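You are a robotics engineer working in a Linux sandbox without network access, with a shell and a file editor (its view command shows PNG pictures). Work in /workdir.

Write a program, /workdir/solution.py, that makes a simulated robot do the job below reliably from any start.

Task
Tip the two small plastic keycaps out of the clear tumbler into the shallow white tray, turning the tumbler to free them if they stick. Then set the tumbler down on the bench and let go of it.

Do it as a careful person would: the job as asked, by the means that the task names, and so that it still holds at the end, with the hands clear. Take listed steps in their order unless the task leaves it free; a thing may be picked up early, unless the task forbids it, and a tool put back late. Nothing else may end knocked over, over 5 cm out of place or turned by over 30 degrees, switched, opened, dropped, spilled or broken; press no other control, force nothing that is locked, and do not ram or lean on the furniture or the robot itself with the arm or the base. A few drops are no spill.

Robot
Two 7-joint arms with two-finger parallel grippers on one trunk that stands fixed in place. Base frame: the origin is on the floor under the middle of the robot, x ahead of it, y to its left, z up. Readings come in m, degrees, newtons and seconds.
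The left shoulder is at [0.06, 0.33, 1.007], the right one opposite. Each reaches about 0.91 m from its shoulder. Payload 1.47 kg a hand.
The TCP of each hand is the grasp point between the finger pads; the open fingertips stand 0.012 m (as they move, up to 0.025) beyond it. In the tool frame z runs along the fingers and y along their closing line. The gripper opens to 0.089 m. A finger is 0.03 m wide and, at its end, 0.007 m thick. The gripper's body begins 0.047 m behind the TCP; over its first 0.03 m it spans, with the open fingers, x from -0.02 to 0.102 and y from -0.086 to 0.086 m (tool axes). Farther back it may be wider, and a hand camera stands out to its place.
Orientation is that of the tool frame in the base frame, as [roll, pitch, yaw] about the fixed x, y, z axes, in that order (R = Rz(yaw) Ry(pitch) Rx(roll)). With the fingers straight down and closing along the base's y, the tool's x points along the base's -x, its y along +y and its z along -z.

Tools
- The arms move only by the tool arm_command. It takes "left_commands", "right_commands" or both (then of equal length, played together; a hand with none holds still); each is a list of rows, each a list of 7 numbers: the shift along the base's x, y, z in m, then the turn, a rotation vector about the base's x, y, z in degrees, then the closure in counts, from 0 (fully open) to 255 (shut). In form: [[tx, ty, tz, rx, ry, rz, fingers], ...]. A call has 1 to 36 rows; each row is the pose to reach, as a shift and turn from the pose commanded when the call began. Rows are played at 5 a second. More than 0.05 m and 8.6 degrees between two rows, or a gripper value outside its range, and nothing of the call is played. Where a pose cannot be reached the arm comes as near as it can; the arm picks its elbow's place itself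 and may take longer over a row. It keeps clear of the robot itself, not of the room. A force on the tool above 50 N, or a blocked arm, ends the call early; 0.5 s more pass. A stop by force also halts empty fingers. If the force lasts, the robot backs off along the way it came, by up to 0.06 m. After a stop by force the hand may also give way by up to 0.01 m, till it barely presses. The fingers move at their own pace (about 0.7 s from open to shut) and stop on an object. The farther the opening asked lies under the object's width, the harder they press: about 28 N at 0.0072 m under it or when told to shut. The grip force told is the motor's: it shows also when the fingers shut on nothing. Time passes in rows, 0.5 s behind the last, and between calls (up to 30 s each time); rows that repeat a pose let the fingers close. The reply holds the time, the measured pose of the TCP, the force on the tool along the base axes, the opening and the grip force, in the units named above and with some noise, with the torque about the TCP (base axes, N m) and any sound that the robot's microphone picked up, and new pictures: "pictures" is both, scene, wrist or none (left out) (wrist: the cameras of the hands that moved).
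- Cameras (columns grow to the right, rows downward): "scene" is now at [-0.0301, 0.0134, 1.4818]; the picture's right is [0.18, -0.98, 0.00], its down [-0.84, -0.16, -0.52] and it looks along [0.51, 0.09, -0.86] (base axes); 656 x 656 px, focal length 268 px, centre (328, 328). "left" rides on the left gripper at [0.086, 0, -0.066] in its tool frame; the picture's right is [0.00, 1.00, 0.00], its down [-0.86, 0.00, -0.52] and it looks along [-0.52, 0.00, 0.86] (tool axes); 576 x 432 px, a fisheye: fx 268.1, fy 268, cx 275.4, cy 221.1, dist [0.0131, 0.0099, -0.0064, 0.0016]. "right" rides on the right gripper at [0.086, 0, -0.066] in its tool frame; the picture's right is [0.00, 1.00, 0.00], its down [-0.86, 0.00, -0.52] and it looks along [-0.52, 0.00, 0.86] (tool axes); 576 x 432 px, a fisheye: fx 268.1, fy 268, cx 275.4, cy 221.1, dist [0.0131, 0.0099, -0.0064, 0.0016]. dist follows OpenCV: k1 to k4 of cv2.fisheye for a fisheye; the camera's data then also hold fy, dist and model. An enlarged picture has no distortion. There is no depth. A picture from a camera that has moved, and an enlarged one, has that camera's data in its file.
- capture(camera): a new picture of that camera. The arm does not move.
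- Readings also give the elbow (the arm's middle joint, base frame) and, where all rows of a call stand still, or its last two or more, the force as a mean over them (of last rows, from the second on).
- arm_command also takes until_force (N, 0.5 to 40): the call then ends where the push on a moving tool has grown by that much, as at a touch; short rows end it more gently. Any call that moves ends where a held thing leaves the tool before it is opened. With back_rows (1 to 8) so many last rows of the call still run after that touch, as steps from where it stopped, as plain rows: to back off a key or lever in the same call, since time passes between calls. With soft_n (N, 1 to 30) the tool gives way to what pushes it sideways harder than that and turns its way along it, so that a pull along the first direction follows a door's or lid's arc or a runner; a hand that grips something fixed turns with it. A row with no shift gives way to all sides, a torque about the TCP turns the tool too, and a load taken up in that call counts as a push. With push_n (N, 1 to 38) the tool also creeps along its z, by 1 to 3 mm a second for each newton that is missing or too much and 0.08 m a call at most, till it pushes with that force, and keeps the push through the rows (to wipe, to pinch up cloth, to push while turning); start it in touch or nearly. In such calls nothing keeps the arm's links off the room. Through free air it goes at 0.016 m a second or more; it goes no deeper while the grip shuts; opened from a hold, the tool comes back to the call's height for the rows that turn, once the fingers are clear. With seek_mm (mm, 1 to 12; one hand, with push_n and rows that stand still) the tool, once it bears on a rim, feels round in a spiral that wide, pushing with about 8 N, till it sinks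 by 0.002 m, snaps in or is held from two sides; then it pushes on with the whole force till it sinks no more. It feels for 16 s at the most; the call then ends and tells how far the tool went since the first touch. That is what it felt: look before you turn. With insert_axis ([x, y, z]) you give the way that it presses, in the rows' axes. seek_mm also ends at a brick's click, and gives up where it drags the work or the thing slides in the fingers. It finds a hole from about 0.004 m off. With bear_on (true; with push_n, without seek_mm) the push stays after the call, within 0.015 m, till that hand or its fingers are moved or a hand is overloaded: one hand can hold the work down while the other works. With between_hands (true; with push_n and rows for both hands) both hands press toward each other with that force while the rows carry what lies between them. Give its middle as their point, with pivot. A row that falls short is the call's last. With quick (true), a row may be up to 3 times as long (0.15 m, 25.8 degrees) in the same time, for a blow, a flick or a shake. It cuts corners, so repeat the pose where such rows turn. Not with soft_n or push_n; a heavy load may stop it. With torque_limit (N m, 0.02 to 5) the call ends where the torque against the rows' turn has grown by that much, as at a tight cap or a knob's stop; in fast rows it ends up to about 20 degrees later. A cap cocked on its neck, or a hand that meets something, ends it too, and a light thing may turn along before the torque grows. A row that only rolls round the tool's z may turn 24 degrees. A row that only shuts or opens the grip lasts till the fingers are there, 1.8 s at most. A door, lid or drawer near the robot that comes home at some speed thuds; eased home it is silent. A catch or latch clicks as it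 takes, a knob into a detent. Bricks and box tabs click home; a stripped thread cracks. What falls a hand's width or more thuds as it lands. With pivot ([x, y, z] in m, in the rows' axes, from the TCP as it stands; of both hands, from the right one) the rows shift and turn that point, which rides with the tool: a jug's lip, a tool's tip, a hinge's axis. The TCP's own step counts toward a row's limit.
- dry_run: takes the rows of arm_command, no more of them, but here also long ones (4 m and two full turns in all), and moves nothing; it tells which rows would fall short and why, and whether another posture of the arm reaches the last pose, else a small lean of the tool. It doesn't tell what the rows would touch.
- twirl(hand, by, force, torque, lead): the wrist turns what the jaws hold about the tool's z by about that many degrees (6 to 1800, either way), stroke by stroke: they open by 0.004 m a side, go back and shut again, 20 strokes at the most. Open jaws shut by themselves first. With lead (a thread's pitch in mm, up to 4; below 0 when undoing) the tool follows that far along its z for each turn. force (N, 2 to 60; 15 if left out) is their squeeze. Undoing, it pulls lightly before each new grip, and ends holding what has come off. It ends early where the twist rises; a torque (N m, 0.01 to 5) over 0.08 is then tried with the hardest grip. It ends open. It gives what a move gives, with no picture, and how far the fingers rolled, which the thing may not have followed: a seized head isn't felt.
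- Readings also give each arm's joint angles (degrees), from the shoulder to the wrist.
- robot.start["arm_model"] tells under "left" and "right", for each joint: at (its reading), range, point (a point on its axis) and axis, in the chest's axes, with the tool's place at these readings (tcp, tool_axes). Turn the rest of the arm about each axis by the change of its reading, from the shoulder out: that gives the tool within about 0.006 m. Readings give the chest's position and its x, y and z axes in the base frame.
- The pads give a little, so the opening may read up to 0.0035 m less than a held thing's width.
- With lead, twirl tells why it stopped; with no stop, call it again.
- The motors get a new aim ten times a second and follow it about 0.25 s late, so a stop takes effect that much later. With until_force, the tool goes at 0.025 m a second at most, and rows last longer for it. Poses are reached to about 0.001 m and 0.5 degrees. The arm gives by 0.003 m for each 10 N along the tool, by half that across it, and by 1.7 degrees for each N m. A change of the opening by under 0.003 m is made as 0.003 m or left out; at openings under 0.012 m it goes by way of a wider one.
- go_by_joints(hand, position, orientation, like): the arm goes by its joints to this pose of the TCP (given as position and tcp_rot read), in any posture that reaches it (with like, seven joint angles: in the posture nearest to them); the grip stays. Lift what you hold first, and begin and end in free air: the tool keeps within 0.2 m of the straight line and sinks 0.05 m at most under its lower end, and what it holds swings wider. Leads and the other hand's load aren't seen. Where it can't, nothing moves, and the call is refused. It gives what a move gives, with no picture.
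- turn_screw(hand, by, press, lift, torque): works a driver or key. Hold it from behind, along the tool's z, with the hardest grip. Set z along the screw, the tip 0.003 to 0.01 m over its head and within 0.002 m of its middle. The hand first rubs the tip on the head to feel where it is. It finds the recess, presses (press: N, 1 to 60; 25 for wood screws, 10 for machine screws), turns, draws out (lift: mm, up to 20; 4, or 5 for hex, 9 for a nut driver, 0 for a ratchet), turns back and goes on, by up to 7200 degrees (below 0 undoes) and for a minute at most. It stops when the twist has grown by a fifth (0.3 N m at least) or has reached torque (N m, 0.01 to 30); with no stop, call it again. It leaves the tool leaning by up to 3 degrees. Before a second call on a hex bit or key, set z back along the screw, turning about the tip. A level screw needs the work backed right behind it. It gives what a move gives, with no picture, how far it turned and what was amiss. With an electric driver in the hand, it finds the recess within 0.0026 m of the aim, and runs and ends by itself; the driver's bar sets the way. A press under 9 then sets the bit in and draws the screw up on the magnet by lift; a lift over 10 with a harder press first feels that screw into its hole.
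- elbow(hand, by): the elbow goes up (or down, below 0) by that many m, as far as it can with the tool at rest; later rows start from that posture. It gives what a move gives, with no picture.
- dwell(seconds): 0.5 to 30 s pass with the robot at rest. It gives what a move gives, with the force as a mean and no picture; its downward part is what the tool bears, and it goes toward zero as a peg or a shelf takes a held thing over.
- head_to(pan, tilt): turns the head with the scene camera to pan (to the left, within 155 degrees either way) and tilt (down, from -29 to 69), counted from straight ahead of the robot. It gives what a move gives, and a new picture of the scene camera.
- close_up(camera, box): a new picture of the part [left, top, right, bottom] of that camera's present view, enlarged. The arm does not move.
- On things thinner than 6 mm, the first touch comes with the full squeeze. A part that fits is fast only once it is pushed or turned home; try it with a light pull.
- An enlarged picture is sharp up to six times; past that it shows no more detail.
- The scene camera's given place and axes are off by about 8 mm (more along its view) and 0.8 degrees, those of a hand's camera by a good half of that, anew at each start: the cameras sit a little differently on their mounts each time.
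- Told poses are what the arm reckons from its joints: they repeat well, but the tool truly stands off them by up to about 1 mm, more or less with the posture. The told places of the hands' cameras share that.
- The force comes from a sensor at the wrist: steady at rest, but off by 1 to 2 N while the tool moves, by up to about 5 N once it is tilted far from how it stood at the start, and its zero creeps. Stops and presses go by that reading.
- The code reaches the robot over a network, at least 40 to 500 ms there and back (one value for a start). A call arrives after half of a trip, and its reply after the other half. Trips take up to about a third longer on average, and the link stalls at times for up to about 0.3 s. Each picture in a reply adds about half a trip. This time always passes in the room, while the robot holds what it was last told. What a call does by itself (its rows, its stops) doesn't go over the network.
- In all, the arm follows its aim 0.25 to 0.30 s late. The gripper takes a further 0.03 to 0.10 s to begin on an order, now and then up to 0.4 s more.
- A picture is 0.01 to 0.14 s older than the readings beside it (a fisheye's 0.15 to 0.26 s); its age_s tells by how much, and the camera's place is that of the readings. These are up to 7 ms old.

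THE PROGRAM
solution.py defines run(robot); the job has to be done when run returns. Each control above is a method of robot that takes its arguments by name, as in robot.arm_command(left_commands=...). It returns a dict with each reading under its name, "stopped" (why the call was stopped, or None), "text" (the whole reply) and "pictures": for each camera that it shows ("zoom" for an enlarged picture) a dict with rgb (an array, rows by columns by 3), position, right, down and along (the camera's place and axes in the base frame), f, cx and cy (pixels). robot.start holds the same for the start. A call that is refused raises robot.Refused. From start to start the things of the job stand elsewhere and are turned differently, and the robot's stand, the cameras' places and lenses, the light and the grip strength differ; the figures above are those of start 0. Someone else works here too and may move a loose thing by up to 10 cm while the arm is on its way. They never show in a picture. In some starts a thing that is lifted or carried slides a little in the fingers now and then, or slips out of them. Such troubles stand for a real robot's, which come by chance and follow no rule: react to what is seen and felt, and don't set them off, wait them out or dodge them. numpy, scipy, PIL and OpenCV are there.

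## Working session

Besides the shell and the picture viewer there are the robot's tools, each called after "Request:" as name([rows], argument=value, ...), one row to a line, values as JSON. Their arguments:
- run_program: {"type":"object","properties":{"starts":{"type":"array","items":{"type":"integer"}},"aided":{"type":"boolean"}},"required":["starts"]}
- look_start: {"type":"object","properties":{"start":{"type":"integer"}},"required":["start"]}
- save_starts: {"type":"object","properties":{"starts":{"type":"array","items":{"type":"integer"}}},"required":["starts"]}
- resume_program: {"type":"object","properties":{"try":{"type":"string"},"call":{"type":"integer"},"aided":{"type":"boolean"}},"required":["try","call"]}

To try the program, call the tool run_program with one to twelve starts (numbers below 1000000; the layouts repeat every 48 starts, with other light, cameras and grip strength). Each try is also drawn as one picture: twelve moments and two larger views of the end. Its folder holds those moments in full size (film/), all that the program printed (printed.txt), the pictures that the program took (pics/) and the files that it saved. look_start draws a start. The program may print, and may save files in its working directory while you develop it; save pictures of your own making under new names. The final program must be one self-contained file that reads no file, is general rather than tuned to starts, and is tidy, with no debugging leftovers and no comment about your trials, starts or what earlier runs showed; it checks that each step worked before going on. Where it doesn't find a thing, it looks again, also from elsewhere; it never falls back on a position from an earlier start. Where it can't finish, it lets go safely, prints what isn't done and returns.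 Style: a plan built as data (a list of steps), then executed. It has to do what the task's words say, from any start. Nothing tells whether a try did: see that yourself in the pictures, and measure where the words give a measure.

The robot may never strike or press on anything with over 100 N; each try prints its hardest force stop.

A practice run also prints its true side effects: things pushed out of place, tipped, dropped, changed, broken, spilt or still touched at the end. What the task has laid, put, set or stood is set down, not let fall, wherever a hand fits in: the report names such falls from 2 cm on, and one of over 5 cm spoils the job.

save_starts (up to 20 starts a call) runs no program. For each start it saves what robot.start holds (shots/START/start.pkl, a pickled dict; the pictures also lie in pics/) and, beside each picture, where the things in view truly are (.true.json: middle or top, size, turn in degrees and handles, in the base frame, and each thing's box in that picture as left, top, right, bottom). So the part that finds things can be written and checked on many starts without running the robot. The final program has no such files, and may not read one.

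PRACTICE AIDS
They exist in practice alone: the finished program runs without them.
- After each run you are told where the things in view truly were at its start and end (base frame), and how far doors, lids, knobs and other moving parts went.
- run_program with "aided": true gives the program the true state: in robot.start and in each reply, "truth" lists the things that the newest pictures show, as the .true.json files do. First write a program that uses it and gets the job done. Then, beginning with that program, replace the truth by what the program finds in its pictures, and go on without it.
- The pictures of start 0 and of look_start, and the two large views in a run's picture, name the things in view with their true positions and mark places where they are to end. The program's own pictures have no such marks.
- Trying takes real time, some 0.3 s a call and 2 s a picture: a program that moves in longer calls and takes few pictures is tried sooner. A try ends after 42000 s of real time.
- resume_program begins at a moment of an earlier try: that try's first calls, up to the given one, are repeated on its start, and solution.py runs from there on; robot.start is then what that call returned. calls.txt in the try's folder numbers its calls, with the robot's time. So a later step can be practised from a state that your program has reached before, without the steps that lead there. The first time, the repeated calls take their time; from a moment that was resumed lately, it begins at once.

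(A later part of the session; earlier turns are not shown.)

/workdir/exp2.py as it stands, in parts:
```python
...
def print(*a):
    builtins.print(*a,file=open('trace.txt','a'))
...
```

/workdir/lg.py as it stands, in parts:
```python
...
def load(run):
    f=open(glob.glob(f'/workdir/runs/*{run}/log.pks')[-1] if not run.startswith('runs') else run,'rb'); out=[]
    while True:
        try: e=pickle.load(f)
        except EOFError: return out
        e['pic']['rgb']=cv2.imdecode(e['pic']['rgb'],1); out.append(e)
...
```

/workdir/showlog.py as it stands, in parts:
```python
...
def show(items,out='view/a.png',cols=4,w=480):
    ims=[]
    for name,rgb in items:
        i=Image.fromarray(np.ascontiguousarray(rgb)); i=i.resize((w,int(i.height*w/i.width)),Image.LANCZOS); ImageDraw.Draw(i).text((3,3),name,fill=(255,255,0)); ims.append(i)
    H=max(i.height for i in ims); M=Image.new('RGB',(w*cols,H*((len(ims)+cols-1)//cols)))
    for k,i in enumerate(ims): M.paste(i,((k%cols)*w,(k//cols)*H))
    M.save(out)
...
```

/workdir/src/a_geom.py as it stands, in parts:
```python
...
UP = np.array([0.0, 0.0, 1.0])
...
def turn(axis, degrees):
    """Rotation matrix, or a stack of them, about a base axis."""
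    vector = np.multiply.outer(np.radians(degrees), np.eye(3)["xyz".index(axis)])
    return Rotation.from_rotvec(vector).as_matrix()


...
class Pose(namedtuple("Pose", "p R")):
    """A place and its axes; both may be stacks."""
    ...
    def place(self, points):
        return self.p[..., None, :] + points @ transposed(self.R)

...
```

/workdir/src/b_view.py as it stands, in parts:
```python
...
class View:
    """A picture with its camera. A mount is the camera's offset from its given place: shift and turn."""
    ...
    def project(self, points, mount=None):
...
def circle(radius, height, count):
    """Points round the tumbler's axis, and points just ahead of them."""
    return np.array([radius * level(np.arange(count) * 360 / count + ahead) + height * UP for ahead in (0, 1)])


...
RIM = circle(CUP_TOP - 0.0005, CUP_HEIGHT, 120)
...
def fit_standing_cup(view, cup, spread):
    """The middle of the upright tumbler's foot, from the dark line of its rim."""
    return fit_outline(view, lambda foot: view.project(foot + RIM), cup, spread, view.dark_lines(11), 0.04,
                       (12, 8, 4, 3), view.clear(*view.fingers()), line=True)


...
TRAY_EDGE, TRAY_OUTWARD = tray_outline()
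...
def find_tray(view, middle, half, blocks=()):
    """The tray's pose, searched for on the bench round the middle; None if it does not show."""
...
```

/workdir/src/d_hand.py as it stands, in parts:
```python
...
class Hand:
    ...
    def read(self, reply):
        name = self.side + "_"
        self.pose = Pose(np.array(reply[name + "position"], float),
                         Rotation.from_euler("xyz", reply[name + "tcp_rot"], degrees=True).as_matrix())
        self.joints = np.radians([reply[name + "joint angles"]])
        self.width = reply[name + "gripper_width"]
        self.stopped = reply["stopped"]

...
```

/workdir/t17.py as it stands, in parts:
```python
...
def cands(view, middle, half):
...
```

```bash
cd /workdir && cat src/e_job.py
```

```text
# ---------------------------------------------------------------- the job

WORK_MIDDLE, WORK_HALF = np.array([0.72, 0.0, BENCH]), 0.42
HEAD_LOOKS = [(0, 45), (20, 42), (-20, 42)]           # pan and tilt
HEAD_DOUBT = 0.035                                    # how far off the head may place a thing
PARKED, LOOKOUT = 50.0, -20.0                         # how far outward an idle arm points
LEG = (0.042, 18.0)                                   # longest way (m, degrees) that the tumbler is carried unseen
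LIP_LEAST = TRAY_FLOOR + 0.0045                       # lowest height of the rim over the bench while pouring
ROUNDS = 6

# A pour is a list of marks: the tumbler's tilt, and how far it is turned about its own axis.
# The later ones, for keycaps that stick, go steeper and turn it to and fro.
POURS = [
    [(tilt, 0) for tilt in np.arange(TILT_BRINK + 3, TILT_POUR + 1, 3)],
    [(98, 0), (104, 0), (108, 25), (113, -25), (118, 25), (123, -25), (128, 25), (131, 0)],
    [(98, 0), (104, 0), (110, -45), (118, 45), (126, -45), (134, 45), (142, -45), (150, 0)],
]


class Job:
    """What is known about the things, and the steps of the plan."""

    def __init__(self, robot):
        self.robot = robot
        self.hands = {side: Hand(robot, side) for side in SIDE}
        self.pours = list(POURS)          # those not yet used
        self.head_error = np.zeros(3)     # how far things truly lie from where the head sees them
        self.failed_grips = []
        self.regrips = 0
        self.tipped = self.over = False   # whether a pour has been made; whether nothing more is to be tried
        self.cup = self.ground = self.doubt = self.clutter = None
        self.hand = self.rest = self.grip = None        # the hand at work, where it came from and how it grips
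        self.held = self.pour = None                    # the tool in the tumbler's frame while that is held
        self.trail = []                                 # the poses through which the tumbler has been carried

    # ------------------------------------------------------------ looking

    def zoom(self, wide, pixel, half):
        """An enlarged view from the head, round this pixel of its wide view."""
        low = np.clip(pixel - half, 0, np.array(wide.grey.shape[::-1]) - 2 * half).astype(int)
        reply = self.robot.close_up(camera="scene", box=[*low.tolist(), *(low + 2 * half).tolist()])
        return View(reply["pictures"]["zoom"])

    def lookouts(self):
        """Pairs of a view of the bench and, from the head, the wide view that it is a part of."""
        for pan, tilt in HEAD_LOOKS:
            wide = View(self.robot.head_to(pan=pan, tilt=tilt)["pictures"]["scene"])
            yield self.zoom(wide, wide.centre, int(wide.focal[0] / 2)), wide
        for hand in self.hands.values():
            hand.swing(LOOKOUT)
            view = hand.look()
            hand.swing(PARKED)
            yield view, None

    def anchor(self, cup):
        """Take this as the tumbler's place, and move what the head saw along with it."""
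        shift, self.cup = cup - self.cup, cup
        self.ground = Ground(self.ground.tray.shifted(shift).at_height(cup[2]),
                             {colour: place + shift for colour, place in self.ground.caps.items()})
        self.clutter.shift(shift)
        return shift

    def sight_cup(self, within):
        """The standing tumbler's place as the working hand sees it."""
        for _ in range(2):
            cup = find_cup(self.hand.look(), self.cup, 0.16)
            if cup is not None and np.linalg.norm((cup - self.cup)[:2]) < within:
                return cup
        raise Trouble("the tumbler is not where it was")

    def watch(self, tray=False, caps=False):
        """See how the tumbler lies in the fingers and, if asked, where the tray is and what lies in it."""
        view = self.hand.look()
        if not HELD_WIDTH[0] < self.hand.width < HELD_WIDTH[1]:
            self.held = None
            self.ground.caps.clear()
            raise Trouble("the tumbler is not in the fingers")
        held, fit = fit_held_cup(view, self.held)
        distance, angle = held.gap(self.held)
        if fit.support > 0.6 and (distance > 0.0015 or angle > 1.5):
            self.held = held
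        blocks = [(view.tool @ self.held.inverse()).place(CUP_SHAPE)]
        if tray:
            pose, self.doubt = follow_tray(view, self.ground.tray, self.doubt, self.cup[2], blocks)
            self.ground = self.ground._replace(tray=pose)
        if caps:
            self.ground.caps.update(caps_in_tray(view, self.ground.tray, blocks))
        return view, fit.support > 0.6

    def missing(self):
        return [colour for colour in CAPS if self.ground is None or colour not in self.ground.caps]

    # ------------------------------------------------------------ the steps

    def clear_view(self):
        for hand in self.hands.values():
            hand.swing(PARKED)

    def survey(self):
        """Find the tumbler, the tray and any keycaps in it; look on while something is missing."""
        cup = tray = first = None
        caps, counted = {}, self.ground.caps if self.ground else {}
        for view, wide in self.lookouts():
            first = first or view
            cup = find_cup(view, WORK_MIDDLE, WORK_HALF) if cup is None else cup
            seen = find_tray(view, WORK_MIDDLE, WORK_HALF)
            tray = tray or seen
            if seen and self.tipped:
                caps.update(caps_in_tray(self.zoom(wide, wide.project(seen.p), 40) if wide else view, seen))
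            if caps:
                # From the head, one keycap may hide the other, which the hand's camera has counted.
                caps = {**counted, **caps}
            if cup is not None and tray and (len(caps) == len(CAPS) or not self.tipped):
                break
        self.cup, self.ground, self.doubt = cup, tray and Ground(tray, caps), TRAY_UNSEEN
        if cup is None or tray is None:
            raise Trouble("no standing tumbler is in sight" if cup is None else "the tray is not in sight")
        self.clutter = Clutter(first, cup, tray)
        self.anchor(cup * (1 - UP) + BENCH * UP + self.head_error)
        self.over = not (self.missing() and self.pours)

    def reach(self):
        """Choose the hand and the side to grip from, and bring that hand above the tumbler."""
        arms = {side: hand.model for side, hand in self.hands.items()}
        # A tray that seems just out of reach may be nearer than the head makes out.
        nearer = self.ground._replace(tray=self.ground.tray.shifted(-HEAD_DOUBT * level(0)))
        grips = rank_grips(arms, self.cup, self.ground, self.clutter) or rank_grips(arms, self.cup, nearer, self.clutter)
        grips.sort(key=lambda grip: any(grip.side == side and abs(grip.yaw - yaw) < 8 for side, yaw in self.failed_grips))
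        for grip in grips[:8]:
            self.hand, self.grip = self.hands[grip.side], grip
            self.rest = self.hand.pose, self.hand.joints[0]
            if self.hand.go_by_joints(approach_poses(self.cup, grip.yaw)[2], grip.joints):
                self.head_error += self.anchor(self.sight_cup(within=HEAD_DOUBT))
                return
        raise Trouble("neither hand can both grip the tumbler and pour from it")

    def descend(self):
        """Come down in front of the tumbler, making sure on the way that it still stands there."""
        for part in (0.55, 1.0):
            _, near, high = approach_poses(self.cup, self.grip.yaw)
            self.hand.go([high.toward(near, part)])
            self.cup = self.sight_cup(within=0.01)

    def take(self):
        grip, near, _ = approach_poses(self.cup, self.grip.yaw)
        self.hand.go([near, grip], length=0.012)
        self.hand.set_fingers(SHUT)
        self.held, self.trail = GRIP, []
        if not self.watch()[1]:
            raise Trouble("the tumbler's rim does not show between the fingers")

    def lift(self):
        self.hand.go([self.ground.aloft(self.hand.pose, self.held)], length=0.01)
        self.watch(tray=True)

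    def choose_pour(self):
        hand = self.hand
        start = Pose(hand.pose.p[None], hand.pose.R[None])
        ranked = rank_pours(hand.model, hand.joints, start, np.zeros(1), self.ground, self.held, self.clutter, 200)
        for _, _, pour in ranked[:3] + ranked[3::8]:
            look, *tipping = tipping_path(self.ground, pour, self.held)
            if hand.can_follow(carry_path(hand.model, hand.pose, look) + tipping):
                return pour
        self.failed_grips.append((self.grip.side, self.grip.yaw))
        raise Trouble("the tray cannot be reached with this grip")

    def carry(self):
        """Bring the tumbler over the tray and lean it, leg by leg, choosing anew when something has shifted."""
        chosen_for = None
        for _ in range(24):
            distance, angle = self.held.gap(GRIP)
            if (distance > 0.02 or angle > 18) and self.regrips < 2:
                self.regrips += 1
                raise Trouble("the tumbler has slid in the fingers and needs a new grip")
            state = self.ground.tray, self.held
            if chosen_for is None or any(np.greater(a.gap(b), (0.005, 4)).any() for a, b in zip(state, chosen_for)):
                self.pour, chosen_for = self.choose_pour(), state
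            look = look_pose(self.ground, self.pour, self.held)
            if np.less(self.hand.pose.gap(look), (0.006, 3)).all():
                break
            self.trail.append(self.hand.pose)
            self.leg(self.hand.steps(carry_path(self.hand.model, self.hand.pose, look), *LEG)[0])
        else:
            raise Trouble("the tumbler has not come to rest over the tray")
        if self.doubt[:2].max() > 0.006:
            raise Trouble("the tray is not where it was")

    def leg(self, pose):
        self.hand.go([self.ground.aloft(pose, self.held)], length=0.014, degrees=4.0)
        self.watch(tray=True)

    def lean(self, tilt, twist=0.0, above=0.0, degrees=2.0):
        """Go to a mark of the pour, if the arm can, with the rim low over the tray; rise a little at a touch."""
        hand, held, pour = self.hand, self.held, self.pour._replace(spin=self.pour.spin + twist)
        lowest = max(lip_height(pour_pose(self.ground, pour, TILT_LOW, held), held), self.ground.tray.p[2] + LIP_LEAST)
        goal = pour_pose(self.ground, pour, tilt, held)
        goal = goal.shifted((max(lowest - lip_height(goal, held), 0) + above) * UP)
        path = [pose.shifted(max(self.ground.rise(pose, held), 0) * UP) for pose in [hand.pose] + between(hand.pose, goal, 4)]
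        if twist or tilt > TILT_POUR:
            if not hand.can_follow(path):
                return
        if not hand.move(path, 0.003, degrees, until_force=6):
            self.watch()
            hand.go([hand.pose.shifted(0.005 * UP)], length=0.003)

    def tip(self):
        """Pour slowly and low, so that the keycaps do not hop out; then count them, and pour again if need be."""
        while self.missing() and self.pours:
            for tilt, above in ((74, 0.012), (86, 0.005), (TILT_BRINK, 0.0)):
                self.lean(tilt, above=above, degrees=2.5 if tilt < TILT_BRINK else 0.6)
                self.watch(tray=tilt < 80)
            self.tipped = True
            for tilt, twist in self.pours.pop(0):
                self.lean(tilt, twist, degrees=1.5 if twist else 0.2 if tilt <= TILT_POUR else 1.0)
                self.watch()
            self.hand.go([self.hand.pose.shifted(0.02 * UP)], length=0.0015)
            for tilt in (TILT_LOW, 76):
                self.lean(tilt, above=0.02, degrees=3.0)
                self.watch(caps=True)
            self.hand.go([look_pose(self.ground, self.pour, self.held)], length=0.014, degrees=4.0)
            self.watch(tray=True, caps=True)

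    def carry_back(self):
        """Go back along the way that the tumbler came."""
        while self.held is not None and self.trail:
            self.leg(self.trail.pop())

    def set_down(self):
        """Stand the tumbler upright on the free spot nearest to where it stood."""
        if self.held is None:
            return
        spots = self.cup + square(0.015, 7).reshape(-1, 3)
        distance = np.linalg.norm(spots - self.cup, axis=1)
        free = (self.clutter.is_free(spots) | (distance == 0)) & (tray_distance(self.ground.tray, spots) > CUP_FOOT + 0.01)
        stand = Pose(spots[np.argmin(distance + ~free)], turn("z", self.grip.yaw))
        for _ in range(3):
            held = self.held
            for part in (0.0, 0.5, 1.0):
                tool = (stand @ held).toward(Pose((stand @ held).p, stand.R @ GRIP.R), part)
                foot = tool.shifted((self.cup[2] - (tool @ held.inverse()).place(CUP_SHAPE)[:, 2].min()) * UP)
                if self.ground.rise(foot, held) < 0.005 and self.hand.can_follow([foot.shifted(0.015 * UP), foot]):
                    break
            self.hand.move([foot.shifted(0.015 * UP)], 0.008, 3.0)
            view, _ = self.watch()
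            if self.held is held:
                break
        left = caps_in_cup(view, view.tool @ self.held.inverse())
        for colour in left:
            self.ground.caps.pop(colour, None)
        if self.tipped and not left:
            self.pours = []
        if self.hand.move([foot.shifted(-0.008 * UP)], 0.003, until_force=4):
            raise Trouble("the tumbler has not met the bench")

    def let_go(self):
        if self.hand and self.hand.fingers != OPEN:
            self.hand.set_fingers(OPEN)
            self.held = None

    def withdraw(self):
        """Draw the hand back along its fingers, then up and away to where it came from."""
        if self.hand:
            hand, self.hand = self.hand, None
            clear = self.cup[2] + 0.235
            if hand.pose.p[2] < clear - 0.02:
                back = hand.pose.shifted(-0.08 * hand.pose.R[:, 2] * (hand.pose.p[2] < self.cup[2] + CUP_HEIGHT))
                hand.move([back], 0.012)
                hand.move([hand.pose.at_height(clear)])
            hand.go_by_joints(*self.rest)

    def check(self):
        self.survey()
        if self.missing():
            raise Trouble(f"no {' or '.join(self.missing())} keycap shows in the tray")


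Step = namedtuple("Step", "name action")

PUT_AWAY = [
    Step("carry the tumbler back", Job.carry_back),
    Step("set it down", Job.set_down),
    Step("let go of it", Job.let_go),
    Step("withdraw the hand", Job.withdraw),
]
PLAN = [
    Step("move the arms out of the view", Job.clear_view),
    Step("find the tumbler and the tray", Job.survey),
    Step("reach over the tumbler", Job.reach),
    Step("come down to it", Job.descend),
    Step("grip it", Job.take),
    Step("lift it", Job.lift),
    Step("carry it to the tray", Job.carry),
    Step("tip the keycaps out", Job.tip),
    *PUT_AWAY,
    Step("check the result", Job.check),
]


def attempt(job, step):
    """Carry out a step; say so if it did not work."""
    try:
        step.action(job)
    except (Trouble, job.robot.Refused) as trouble:
        print(f"Could not {step.name}: {trouble}.")
        return False
    return True


def run(robot):
    """Go through the plan; after a failed step, put the tumbler away safely and begin again."""
    job = Job(robot)
    for _ in range(ROUNDS):
        if not all(attempt(job, step) for step in PLAN if not job.over):
            for step in PUT_AWAY:
                attempt(job, step)
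    for colour in job.missing():
        print(f"Not done: the {colour} keycap is not seen in the tray.")
    if job.cup is None:
        print("Not done: the tumbler is not seen standing on the bench.")
    elif not job.missing():
        print("Done: both keycaps lie in the tray and the tumbler stands on the bench.")
```

```bash
cd /workdir && cat src/z_dev.py src/z_fault.py; cat t17.py; cat lg.py; cat sm.py; cat tr.sh; ls runs | tail -30; ./tr.sh 012_start146 | head -50
```

```text
# ================= development tracer (never part of the final file)
import pickle as _pk, time as _tm, builtins as _bi, traceback as _tb
np.set_printoptions(precision=1,suppress=True,linewidth=220)
_log=[]; _T={}; _S=dict(step='',job=None,t=0)
def _tr(*a): _bi.print(*a,file=open('trace.txt','a'))
class _Proxy:
    def __init__(s,r): s._r=r; s.start=r.start; s.Refused=r.Refused
    def __getattr__(s,name):
        f=getattr(s._r,name)
        def call(**k):
            _S['n']=_S.get('n',0)+1
            try: r=f(**k)
            except s._r.Refused as e: _tr('  REFUSED',name,e); raise
            _S['t']=r.get('time_s',_S['t'])
            for t in r.get('truth') or []: _T[t['name']]=t
            if r.get('pictures'): _S['caps']=[t for t in r.get('truth') or [] if 'keycap' in t['name'] and t['centre'][0]<0.97]
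            if r.get('stopped'): _tr('  STOP',_S['n'],name,r['stopped'][:110])
            if name=='dry_run':
                if any('fall short' in x for x in r): _tr('  dry',r['text'][:200].replace('\n',' | '))
                elif not _S.get('dry'): _S['dry']=1; _tr('  dry ok',list(r),r['text'][:200].replace('\n',' | '))
            snd=[l for l in r['text'].split('\n') if 'sound' in l.lower()]
            if snd: _tr('  SOUND',snd)
            for c,pic in (r.get('pictures') or {}).items():
                j=_S['job']; h=j and j.hands.get(c)
                pose=h and tuple(h.pose)
                pic=dict(pic); pic['rgb']=cv2.imencode('.png',np.ascontiguousarray(pic['rgb']),[cv2.IMWRITE_PNG_COMPRESSION,1])[1]
                with open('log.pks','ab') as o:
                    _pk.dump(dict(tag=_S['step'],n=_S['n'],cam=c,pic=pic,truth=r.get('truth') or [],pose=pose,width=h and h.width,mount=h and h.mount),o)
            j=_S['job']
            if j and j.hand and j.hand.side+'_contact_force' in r: _S['force']=np.array(r[j.hand.side+'_contact_force'])
            return r
        return call
def _truth(j):
    if 'tumbler' not in _T or j.ground is None: return ''
    t=_T['weighing tray']; tp=Pose(np.array(t['centre'])-.007*UP,turn('z',t['yaw'])); c=_T['tumbler']; out=' || tray err %s'%((j.ground.tray.p-tp.p)*1e3)
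    if j.held is not None:
        cup=j.hand.pose@j.held.inverse(); out+=' cup err %s tilt %s'%((cup.p+.046*cup.R[:,2]-c['centre'])*1e3,c['tilt'])
    elif j.cup is not None: out+=' cup err %s'%((j.cup+.046*UP-c['centre'])*1e3)
    return out+' caps %s'%[((np.array(t['centre'])-tp.p)@tp.R*1000).round().astype(int).tolist() for t in _S['caps']]
_watch=Job.watch
def _w(j,**k):
    r=_watch(j,**k); d,a=j.held.gap(GRIP); cup=j.hand.pose@j.held.inverse()
    _tr('  #%d %s w%.4f F%s slip %.0f/%.0f tilt %.0f lip %.0f tray %s d%.0f %s'%(_S['n'],'' if r[1] else 'NOFIT',j.hand.width,_S['force'],d*1e3,a,cup.tilt(),(lip_height(j.hand.pose,j.held)-j.ground.tray.p[2]-TRAY_FLOOR)*1e3,
        (j.ground.tray.p*1e3).round(),j.doubt[:2].max()*1e3,''.join(k[0] for k in j.ground.caps))+_truth(j))
    return r
Job.watch=_w
_choose=Job.choose_pour
def _c(j):
    p=_choose(j); _tr('  pour',p.spot*1e3,p.heading,p.spin); return p
Job.choose_pour=_c
_attempt=attempt
def attempt(job,step):
    _S['job']=job; _S['step']=step.action.__name__; t=_tm.process_time()
    try: ok=_attempt(job,step)
    except Exception: _tr(_tb.format_exc()); raise
    extra=''
    if step.action.__name__ in('survey','check','reach','descend') and job.ground and job.cup is not None:
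        extra='cup %s tray %s %.0f caps %s'%(job.cup*1e3,job.ground.tray.p*1e3,bearing(job.ground.tray.R[:,0]),list(job.ground.caps))+_truth(job)
        if step.action.__name__=='reach' and job.hand: extra+=' %s yaw %.0f cost %.2f mount %s'%(job.grip.side,job.grip.yaw,job.grip.cost,job.hand.mount*1e3)
    _tr('%s %s #%d t=%.0f cpu %.1f'%(step.action.__name__,'ok' if ok else 'FAILED',_S.get('n',0),_S['t'],_tm.process_time()-t),extra)
    return ok
_run=run
def run(robot): _run(_Proxy(robot))

# fault injection by layout
_run2=run
def run(robot):
    t=[t for t in robot.start['truth'] if 'tray' in t['name']][0]['centre']
    mode={(658,-42):'cupmoved',(582,-108):'traymoved',(695,-224):'dropup',(662,-247):'stick',(595,-163):'droplean',(668,-30):'droppour',(689,-187):'traymoved2',(842,50):'stick2',(581,-200):'cupmoved2'}[(round(t[0]*1e3),round(t[1]*1e3))]
    _tr('MODE',mode); once=[1]
    if mode=='stick': POURS[0]=[(94,0)]
    if mode=='stick2': POURS[0]=[(94,0)]; POURS[1]=[(94,0)]
    global attempt
    att=attempt
    def attempt(job,step):
        n=step.action.__name__
        if once and (mode,n) in(('cupmoved','reach'),('cupmoved2','descend')): once.pop(); job.cup=job.cup+([-.02,.06,0] if n=='reach' else [-.01,.02,0])
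        if once and mode.startswith('traymoved') and n=='descend':
            once.pop(); job.ground=job.ground._replace(tray=job.ground.tray.shifted(np.array([.07,-.05,0] if mode=='traymoved' else [-.06,.06,0]))@Pose(np.zeros(3),turn('z',25)))
        return att(job,step)
    w=Job.watch; cnt=[0]
    def watch(j,**k):
        tilt=(j.hand.pose@j.held.inverse()).tilt(); cnt[0]+=1
        if once and ((mode=='dropup' and cnt[0]==5) or (mode=='droplean' and tilt>55) or (mode=='droppour' and tilt>96)):
            once.pop(); j.hand.set_fingers(OPEN); j.robot.dwell(seconds=1); j.hand.fingers=SHUT; j.hand.width=0.01
        return w(j,**k)
    Job.watch=watch
    _run2(robot)
exec(open('src/a_geom.py').read()); exec(open('src/b_view.py').read())
from lg import load,show
import glob,sys,time,pickle,os
np.set_printoptions(precision=3,suppress=True,linewidth=200)
if not os.path.exists('views.pkl') or len(sys.argv)>1:
    V=[]
    for f in sorted(glob.glob('runs/*/log.pks')):
        seen=set()
        for e in load(f):
            if e['tag'] not in('survey','check','reach','descend') or e['cam']=='scene' or (e['cam']=='zoom' and e['pic']['f']>1000): continue
            key=(e['tag'],e['cam'],tuple(np.round(e['pic']['along'],1)),round(e['pic']['position'][2],1))
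            if key in seen: continue
            seen.add(key); e['run']=f.split('/')[1]; V.append(e)
    pickle.dump(V,open('views.pkl','wb'))
V=pickle.load(open('views.pkl','rb'))
def cands(view, middle, half):
    cell = 0.0015
    places = middle + CUP_HEIGHT * UP + square(cell, round(half / cell))
    lines = view.sample(np.minimum(view.dark_lines(11), 0.15) * view.clear(*view.fingers()), view.project(places))
    off = np.linalg.norm(square(cell, 36), axis=-1) - CUP_TOP
    ring, beside = np.exp(-(off / 0.002) ** 2), np.exp(-((abs(off) - 0.007) / 0.003) ** 2)
    score = cv2.filter2D(lines, -1, ring / ring.sum() - beside / beside.sum(), borderType=cv2.BORDER_CONSTANT)
    for index in peaks(score, 4, 12):
        fit = fit_standing_cup(view, places[index] - CUP_HEIGHT * UP, (0.01, 0.01, 0.01))
        grey = view.sample(view.grey, view.project(fit.values + CUP_HEIGHT * UP + square(cell, 36)))
        yield fit.values,[score[index],fit.support,fit.seen,np.median(grey[off < -0.006])/(1+np.median(grey[off > 0.006])),fit.values[2]-.74]
if __name__=='__main__':
  R={}
  for e in V:
    v=View(e['pic'],e['pose'] and Pose(*e['pose'])); v.mount=e['mount'] if e['mount'] is not None else v.mount
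    t=[t for t in e['truth'] if t['name']=='tumbler']; c=np.array(t[0]['centre'])-.046*UP if t and t[0]['tilt']<5 else np.array([9,9,9.])
    kind='head' if e['cam']=='zoom' else 'lookout' if e['tag'] in('survey','check') else 'hand'
    for p,s in cands(v,*((c,.16) if kind=='hand' else (np.array([.72,0,.74]),.42))):
        R.setdefault((kind,np.linalg.norm((p-c)[:2])<.045),[]).append((e['run'],e['n'],s))
  for k,r in sorted(R.items()):
    a=np.array([x[2] for x in r]); print(k,len(a),'min',a.min(0),'p5',np.percentile(a,5,axis=0),'max',a.max(0))
    for x in sorted(r,key=lambda x:x[2][0]*x[2][1]*(1 if k[1] else -1))[:4]: print('    ',x[0],x[1],np.array(x[2]))
import sys,pickle,numpy as np,cv2,glob
from showlog import show
def load(run):
    f=open(glob.glob(f'/workdir/runs/*{run}/log.pks')[-1] if not run.startswith('runs') else run,'rb'); out=[]
    while True:
        try: e=pickle.load(f)
        except EOFError: return out
        e['pic']['rgb']=cv2.imdecode(e['pic']['rgb'],1); out.append(e)
if __name__=='__main__':
    items=[]
    for a in sys.argv[1:]:
        run,tags=a.split(':'); log=load(run)
        for t in tags.split(','):
            items+=[(f"{run} {e['tag']} #{e['n']}",e['pic']['rgb']) for e in log if t in(e['tag'],str(e['n']))]
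    show(items[:16],w=400 if len(items)>4 else 480)
import sys,re,glob
for d in sorted(glob.glob(f'/workdir/runs/{sys.argv[1]}_*'),key=lambda s:int(s.split('start')[-1])):
    L=open(d+'/trace.txt').read().split('\n'); out=[]; last=(0,0); step=None; steps=[]
    for i,l in enumerate(L):
        m=re.search(r'#(\d+) (NOFIT)? w(\S+) .*slip (\d+)/(\d+) tilt (\d+)',l)
        if m:
            s=(int(m[4]),int(m[5]))
            if abs(s[0]-last[0])>3 or abs(s[1]-last[1])>3: out.append(f'slip{s[0]}/{s[1]}@{m[1]}t{m[6]}'); last=s
            if m[2]: out.append('NOFIT@'+m[1])
        if l.startswith('reach ok'):
            last=(0,0); m=re.search(r'(left|right) yaw (\S+) cost (\S+)',l); out.append(f'{m[1][0].upper()}{m[2]}c{m[3]}')
        if 'FAILED' in l: out.append(l.split(' t=')[0].replace(' ','_'))
        if 'SOUND' in l or 'REFUSED' in l: out.append(l.strip()[:60])
        if l.startswith('  STOP') and not L[i+1].startswith('set_down'): out.append('STOP'+l.split()[1])
        if l.startswith('  dry ') and 'ok' not in l[:9]: out.append('dry')
    fell=[]
    for l in L:
        m=re.search(r'tilt (\d+) caps (\[.*\])',l)
        if m and int(m[1])>85:
            n=sum(c[2]<19 for c in eval(m[2]))
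            while len(fell)<n: fell.append(m[1])
    C=[eval(m[1]) for l in L for m in [re.search(r'\|\|.* caps (\[\[.*\]\])',l)] if m]; C=[c for c in C if len(c)==2]
    wall=' '.join('%d/z%d'%(min(64-abs(c[0]),44-abs(c[1])),c[2]) for c in C[-1]) if C else ''
    print(d.split('start')[-1],' '.join(out),'fell',','.join(fell),'wall',wall)
#!/bin/bash
# compact trace: tr.sh run [grep pattern]
sed -e 's/ tray \[[^]]*\] d/ d/; s/|| tray err/|T/; s/cup err/C/; s/  */ /g; s/\[ /[/g; s/ the force on the tool changed.*//' /workdir/runs/$1/trace.txt | cut -c1-${W:-150}
009_start51
009_start52
009_start53
009_start54
009_start55
009_start56
009_start57
009_start58
009_start63
011_start59
011_start60
011_start61
011_start62
011_start63
011_start64
011_start65
011_start66
011_start67
011_start96
011_start97
011_start98
012_start144
012_start145
012_start146
012_start147
012_start148
012_start149
012_start150
012_start151
012_start152
MODE dropup
clear_view ok #2 t=8 cpu 0.0 
survey ok #11 t=21 cpu 1.9 cup [783.9 153.5 740. ] tray [698.1 -225.3 740. ] 7 caps [] |T [3.1 -1.3 0. ] C [33.9 -16.5 0. ] caps []
reach FAILED #14 t=29 cpu 0.9 cup [783.9 153.5 740. ] tray [698.1 -225.3 740. ] 7 caps [] |T [3.1 -1.3 0. ] C [33.9 -16.5 0. ] caps [[101, 372, 17], [
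carry_back ok #14 t=29 cpu 0.0 
set_down ok #14 t=29 cpu 0.0 
let_go ok #14 t=29 cpu 0.0 
withdraw ok #15 t=36 cpu 0.0 
clear_view ok #15 t=36 cpu 0.0 
survey ok #24 t=49 cpu 2.0 cup [795. 159.2 740. ] tray [697.7 -223.1 740. ] 7 caps [] |T [2.7 0.9 0. ] C [45. -10.8 0. ] caps []
reach FAILED #27 t=56 cpu 0.8 cup [795. 159.2 740. ] tray [697.7 -223.1 740. ] 7 caps [] |T [2.7 0.9 0. ] C [45. -10.8 0. ] caps [[101, 372, 17], [104
carry_back ok #27 t=56 cpu 0.0 
set_down ok #27 t=56 cpu 0.0 
let_go ok #27 t=56 cpu 0.0 
withdraw ok #28 t=62 cpu 0.0 
clear_view ok #28 t=62 cpu 0.0 
survey ok #37 t=76 cpu 2.0 cup [784. 153.5 740. ] tray [697.8 -223.6 740. ] 7 caps [] |T [2.8 0.4 0. ] C [34. -16.5 0. ] caps []
reach FAILED #40 t=84 cpu 1.0 cup [784. 153.5 740. ] tray [697.8 -223.6 740. ] 7 caps [] |T [2.8 0.4 0. ] C [34. -16.5 0. ] caps [[101, 372, 17], [104
carry_back ok #40 t=84 cpu 0.0 
set_down ok #40 t=84 cpu 0.0 
let_go ok #40 t=84 cpu 0.0 
withdraw ok #41 t=90 cpu 0.0 
clear_view ok #41 t=90 cpu 0.0 
survey ok #50 t=104 cpu 1.9 cup [794.3 158.7 740. ] tray [697.9 -223.3 740. ] 7 caps [] |T [2.9 0.7 0. ] C [44.3 -11.3 0. ] caps []
reach FAILED #53 t=111 cpu 0.8 cup [794.3 158.7 740. ] tray [697.9 -223.3 740. ] 7 caps [] |T [2.9 0.7 0. ] C [44.3 -11.3 0. ] caps [[101, 372, 17], [
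carry_back ok #53 t=111 cpu 0.0 
set_down ok #53 t=111 cpu 0.0 
let_go ok #53 t=111 cpu 0.0 
withdraw ok #54 t=117 cpu 0.0 
clear_view ok #54 t=117 cpu 0.0 
survey ok #63 t=130 cpu 1.9 cup [795.7 158.8 740. ] tray [698.2 -222.9 740. ] 7 caps [] |T [3.2 1.1 0. ] C [45.7 -11.2 0. ] caps []
reach FAILED #66 t=137 cpu 0.8 cup [795.7 158.8 740. ] tray [698.2 -222.9 740. ] 7 caps [] |T [3.2 1.1 0. ] C [45.7 -11.2 0. ] caps [[101, 372, 17], [
carry_back ok #66 t=137 cpu 0.0 
set_down ok #66 t=137 cpu 0.0 
let_go ok #66 t=137 cpu 0.0 
withdraw ok #67 t=144 cpu 0.0 
clear_view ok #67 t=144 cpu 0.0 
survey ok #76 t=157 cpu 1.9 cup [794.5 160. 740. ] tray [698.3 -223.5 740. ] 7 caps [] |T [3.3 0.5 0. ] C [44.5 -10. 0. ] caps []
reach FAILED #79 t=164 cpu 0.8 cup [794.5 160. 740. ] tray [698.3 -223.5 740. ] 7 caps [] |T [3.3 0.5 0. ] C [44.5 -10. 0. ] caps [[101, 372, 17], [10
carry_back ok #79 t=164 cpu 0.0 
set_down ok #79 t=164 cpu 0.0 
let_go ok #79 t=164 cpu 0.0 
withdraw ok #80 t=170 cpu 0.0 
```

```bash
cd /workdir && cat > t18.py <<'E'
exec(open('src/a_geom.py').read()); exec(open('src/b_view.py').read())
from lg import load,show
from t17 import cands
import sys
np.set_printoptions(precision=3,suppress=True,linewidth=200)
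L=load(sys.argv[1]); ns=[int(a) for a in sys.argv[2:]]
items=[]
for e in L:
    if e['n'] not in ns: continue
    v=View(e['pic'],e['pose'] and Pose(*e['pose'])); v.mount=e['mount'] if e['mount'] is not None else v.mount
    t=[t for t in e['truth'] if t['name']=='tumbler']
    print(e['n'],e['tag'],e['cam'],t and t[0]['centre'])
    img=cv2.resize(e['pic']['rgb'],None,fx=1,fy=1).copy()
    pts=[]
    for k,(p,s) in enumerate(cands(v,np.array([.72,0,.74]),.42)):
        print('   ',p,np.array(s))
        if k==0: pts=v.project(p+RIM[0])
    c=pts.mean(0); r=int(np.ptp(pts,axis=0).max()*1.2)
    x0,y0=max(int(c[0]-r),0),max(int(c[1]-r),0)
    crop=cv2.resize(img[y0:y0+2*r,x0:x0+2*r],(480,480),interpolation=cv2.INTER_CUBIC)
    sx=480/img[y0:y0+2*r,x0:x0+2*r].shape[1]; sy=480/img[y0:y0+2*r,x0:x0+2*r].shape[0]
    for q in pts[::3]: cv2.circle(crop,(int((q[0]-x0+.5)*sx),int((q[1]-y0+.5)*sy)),1,(255,0,0),-1)
    items+=[(f"#{e['n']}",img),(f"#{e['n']}",crop)]
show(items,w=480)
E
python3 t18.py 012_start146 4 10 13
```

```text
4 survey zoom [0.75, 0.17, 0.786]
    [0.795 0.161 0.742] [0.065 0.692 1.    0.985 0.002]
    [1.033 0.168 0.74 ] [ 0.035  0.692  1.     0.626 -0.   ]
    [ 0.625 -0.24   0.74 ] [0.029 0.483 1.    1.217 0.   ]
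    [0.342 0.306 0.742] [0.028 0.4   1.    0.988 0.002]
10 survey left [0.75, 0.17, 0.786]
    [0.743 0.173 0.738] [ 0.072  0.883  1.     0.978 -0.002]
    [ 0.4   -0.174  0.747] [0.037 0.867 0.942 0.83  0.007]
    [0.44  0.176 0.745] [0.026 0.658 1.    1.021 0.005]
    [0.969 0.21  0.744] [0.025 0.838 0.617 1.033 0.004]
13 reach left [0.75, 0.17, 0.786]
    [0.749 0.169 0.74 ] [ 0.108  1.     1.     0.882 -0.   ]
    [0.985 0.187 0.742] [0.034 0.917 1.    0.464 0.002]
    [ 0.932 -0.089  0.738] [ 0.03   0.658  1.     0.63  -0.002]
    [ 0.958 -0.089  0.739] [ 0.027  0.5    1.     0.293 -0.001]
```

View /workdir/view/a.png

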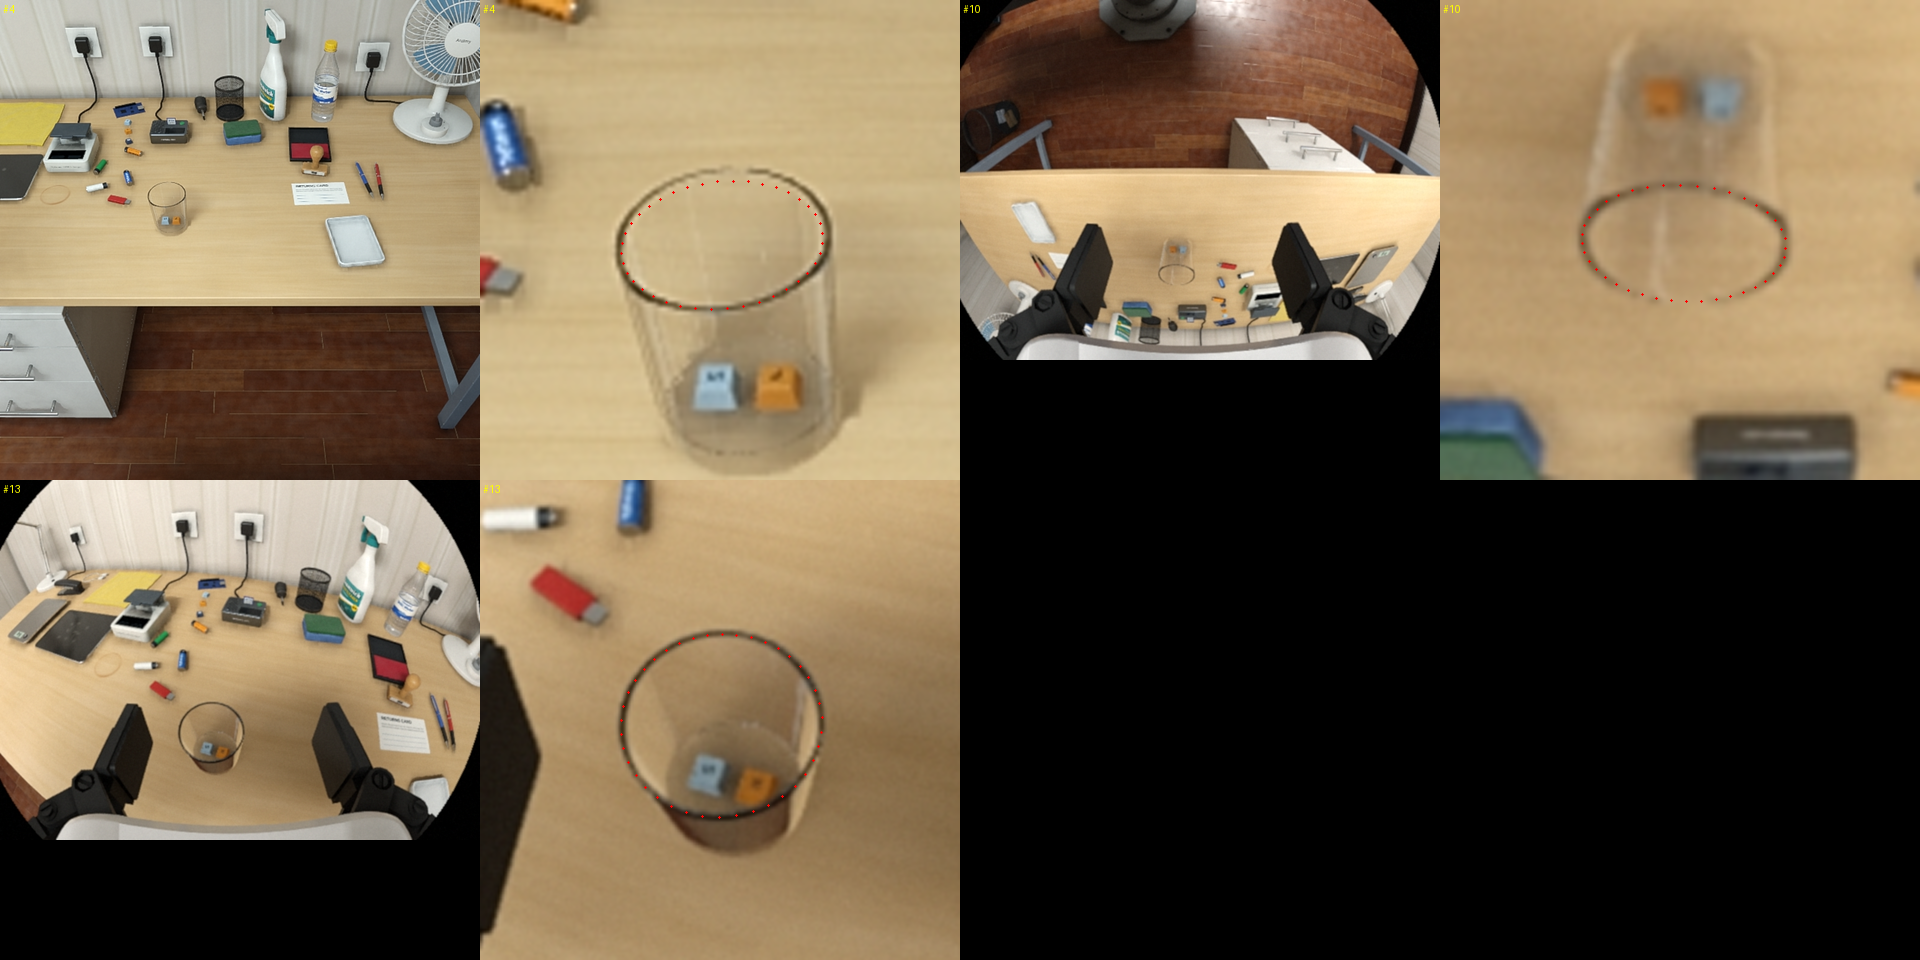

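```bash
cd /workdir && cat > t19.py <<'E'
exec(open('src/a_geom.py').read()); exec(open('src/b_view.py').read())
from lg import load,show
import sys
np.set_printoptions(precision=4,suppress=True,linewidth=200)
L=load(sys.argv[1]); items=[]
for e in L:
    if e['n']>12: break
    v=View(e['pic'],e['pose'] and Pose(*e['pose']))
    t=[t for t in e['truth'] if t['name']=='tumbler']
    print(e['n'],e['cam'],v.camera.p,v.camera.R[:,2],v.focal,v.centre,t)
    if e['cam']=='zoom':
        c=np.array(t[0]['centre'])-.046*UP
        img=e['pic']['rgb'].copy()
        for q in v.project(c+RIM[0])[::3]: cv2.circle(img,(int(q[0]),int(q[1])),1,(255,0,0),-1)
        tr=[t for t in e['truth'] if 'tray' in t['name']][0]; tp=Pose(np.array(tr['centre'])+.007*UP,turn('z',tr['yaw']))
        for q in v.project(tp.place(TRAY_EDGE))[::2]: cv2.circle(img,(int(q[0]),int(q[1])),1,(255,0,0),-1)
        items.append((str(e['n']),img))
        for sp in (.01,.03):
            f=fit_standing_cup(v,np.array([.795,.161,.74]),(sp,sp,sp)); print('   fit',f)
        print('   tray',find_tray(v,np.array([.72,0,.74]),.42).p, tr['centre'])
show(items,w=600)
E
python3 t19.py 012_start146
```

```text
3 scene [-0.0132  0.0001  1.5017] [ 0.7078  0.0003 -0.7064] [284.1 284.1] [328. 328.] [{'name': 'tumbler', 'centre': [0.75, 0.17, 0.786], 'size': [0.08, 0.078, 0.092], 'yaw': 180.0, 'tilt': 0, 'foot_top_z': [0.74, 0.832]}]
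4 zoom [-0.0132  0.0001  1.5017] [ 0.7079  0.0003 -0.7063] [656.2 656.2] [328. 328.] [{'name': 'tumbler', 'centre': [0.75, 0.17, 0.786], 'size': [0.08, 0.078, 0.092], 'yaw': 180.0, 'tilt': 0, 'foot_top_z': [0.74, 0.832]}]
   fit Fit(values=array([0.7915, 0.16  , 0.7449]), doubt=array([0.007 , 0.0017, 0.0061]), support=np.float64(0.7416666666666667), seen=np.float64(1.0))
   fit Fit(values=array([0.7585, 0.1529, 0.774 ]), doubt=array([0.0077, 0.0016, 0.0064]), support=np.float64(0.9833333333333333), seen=np.float64(1.0))Traceback (most recent call last):
  File "/workdir/t19.py", line 20, in <module>
    print('   tray',find_tray(v,np.array([.72,0,.74]),.42).p, tr['centre'])
                    ^^^^^^^^^^^^^^^^^^^^^^^^^^^^^^^^^^^^^^^^
AttributeError: 'NoneType' object has no attribute 'p'
```

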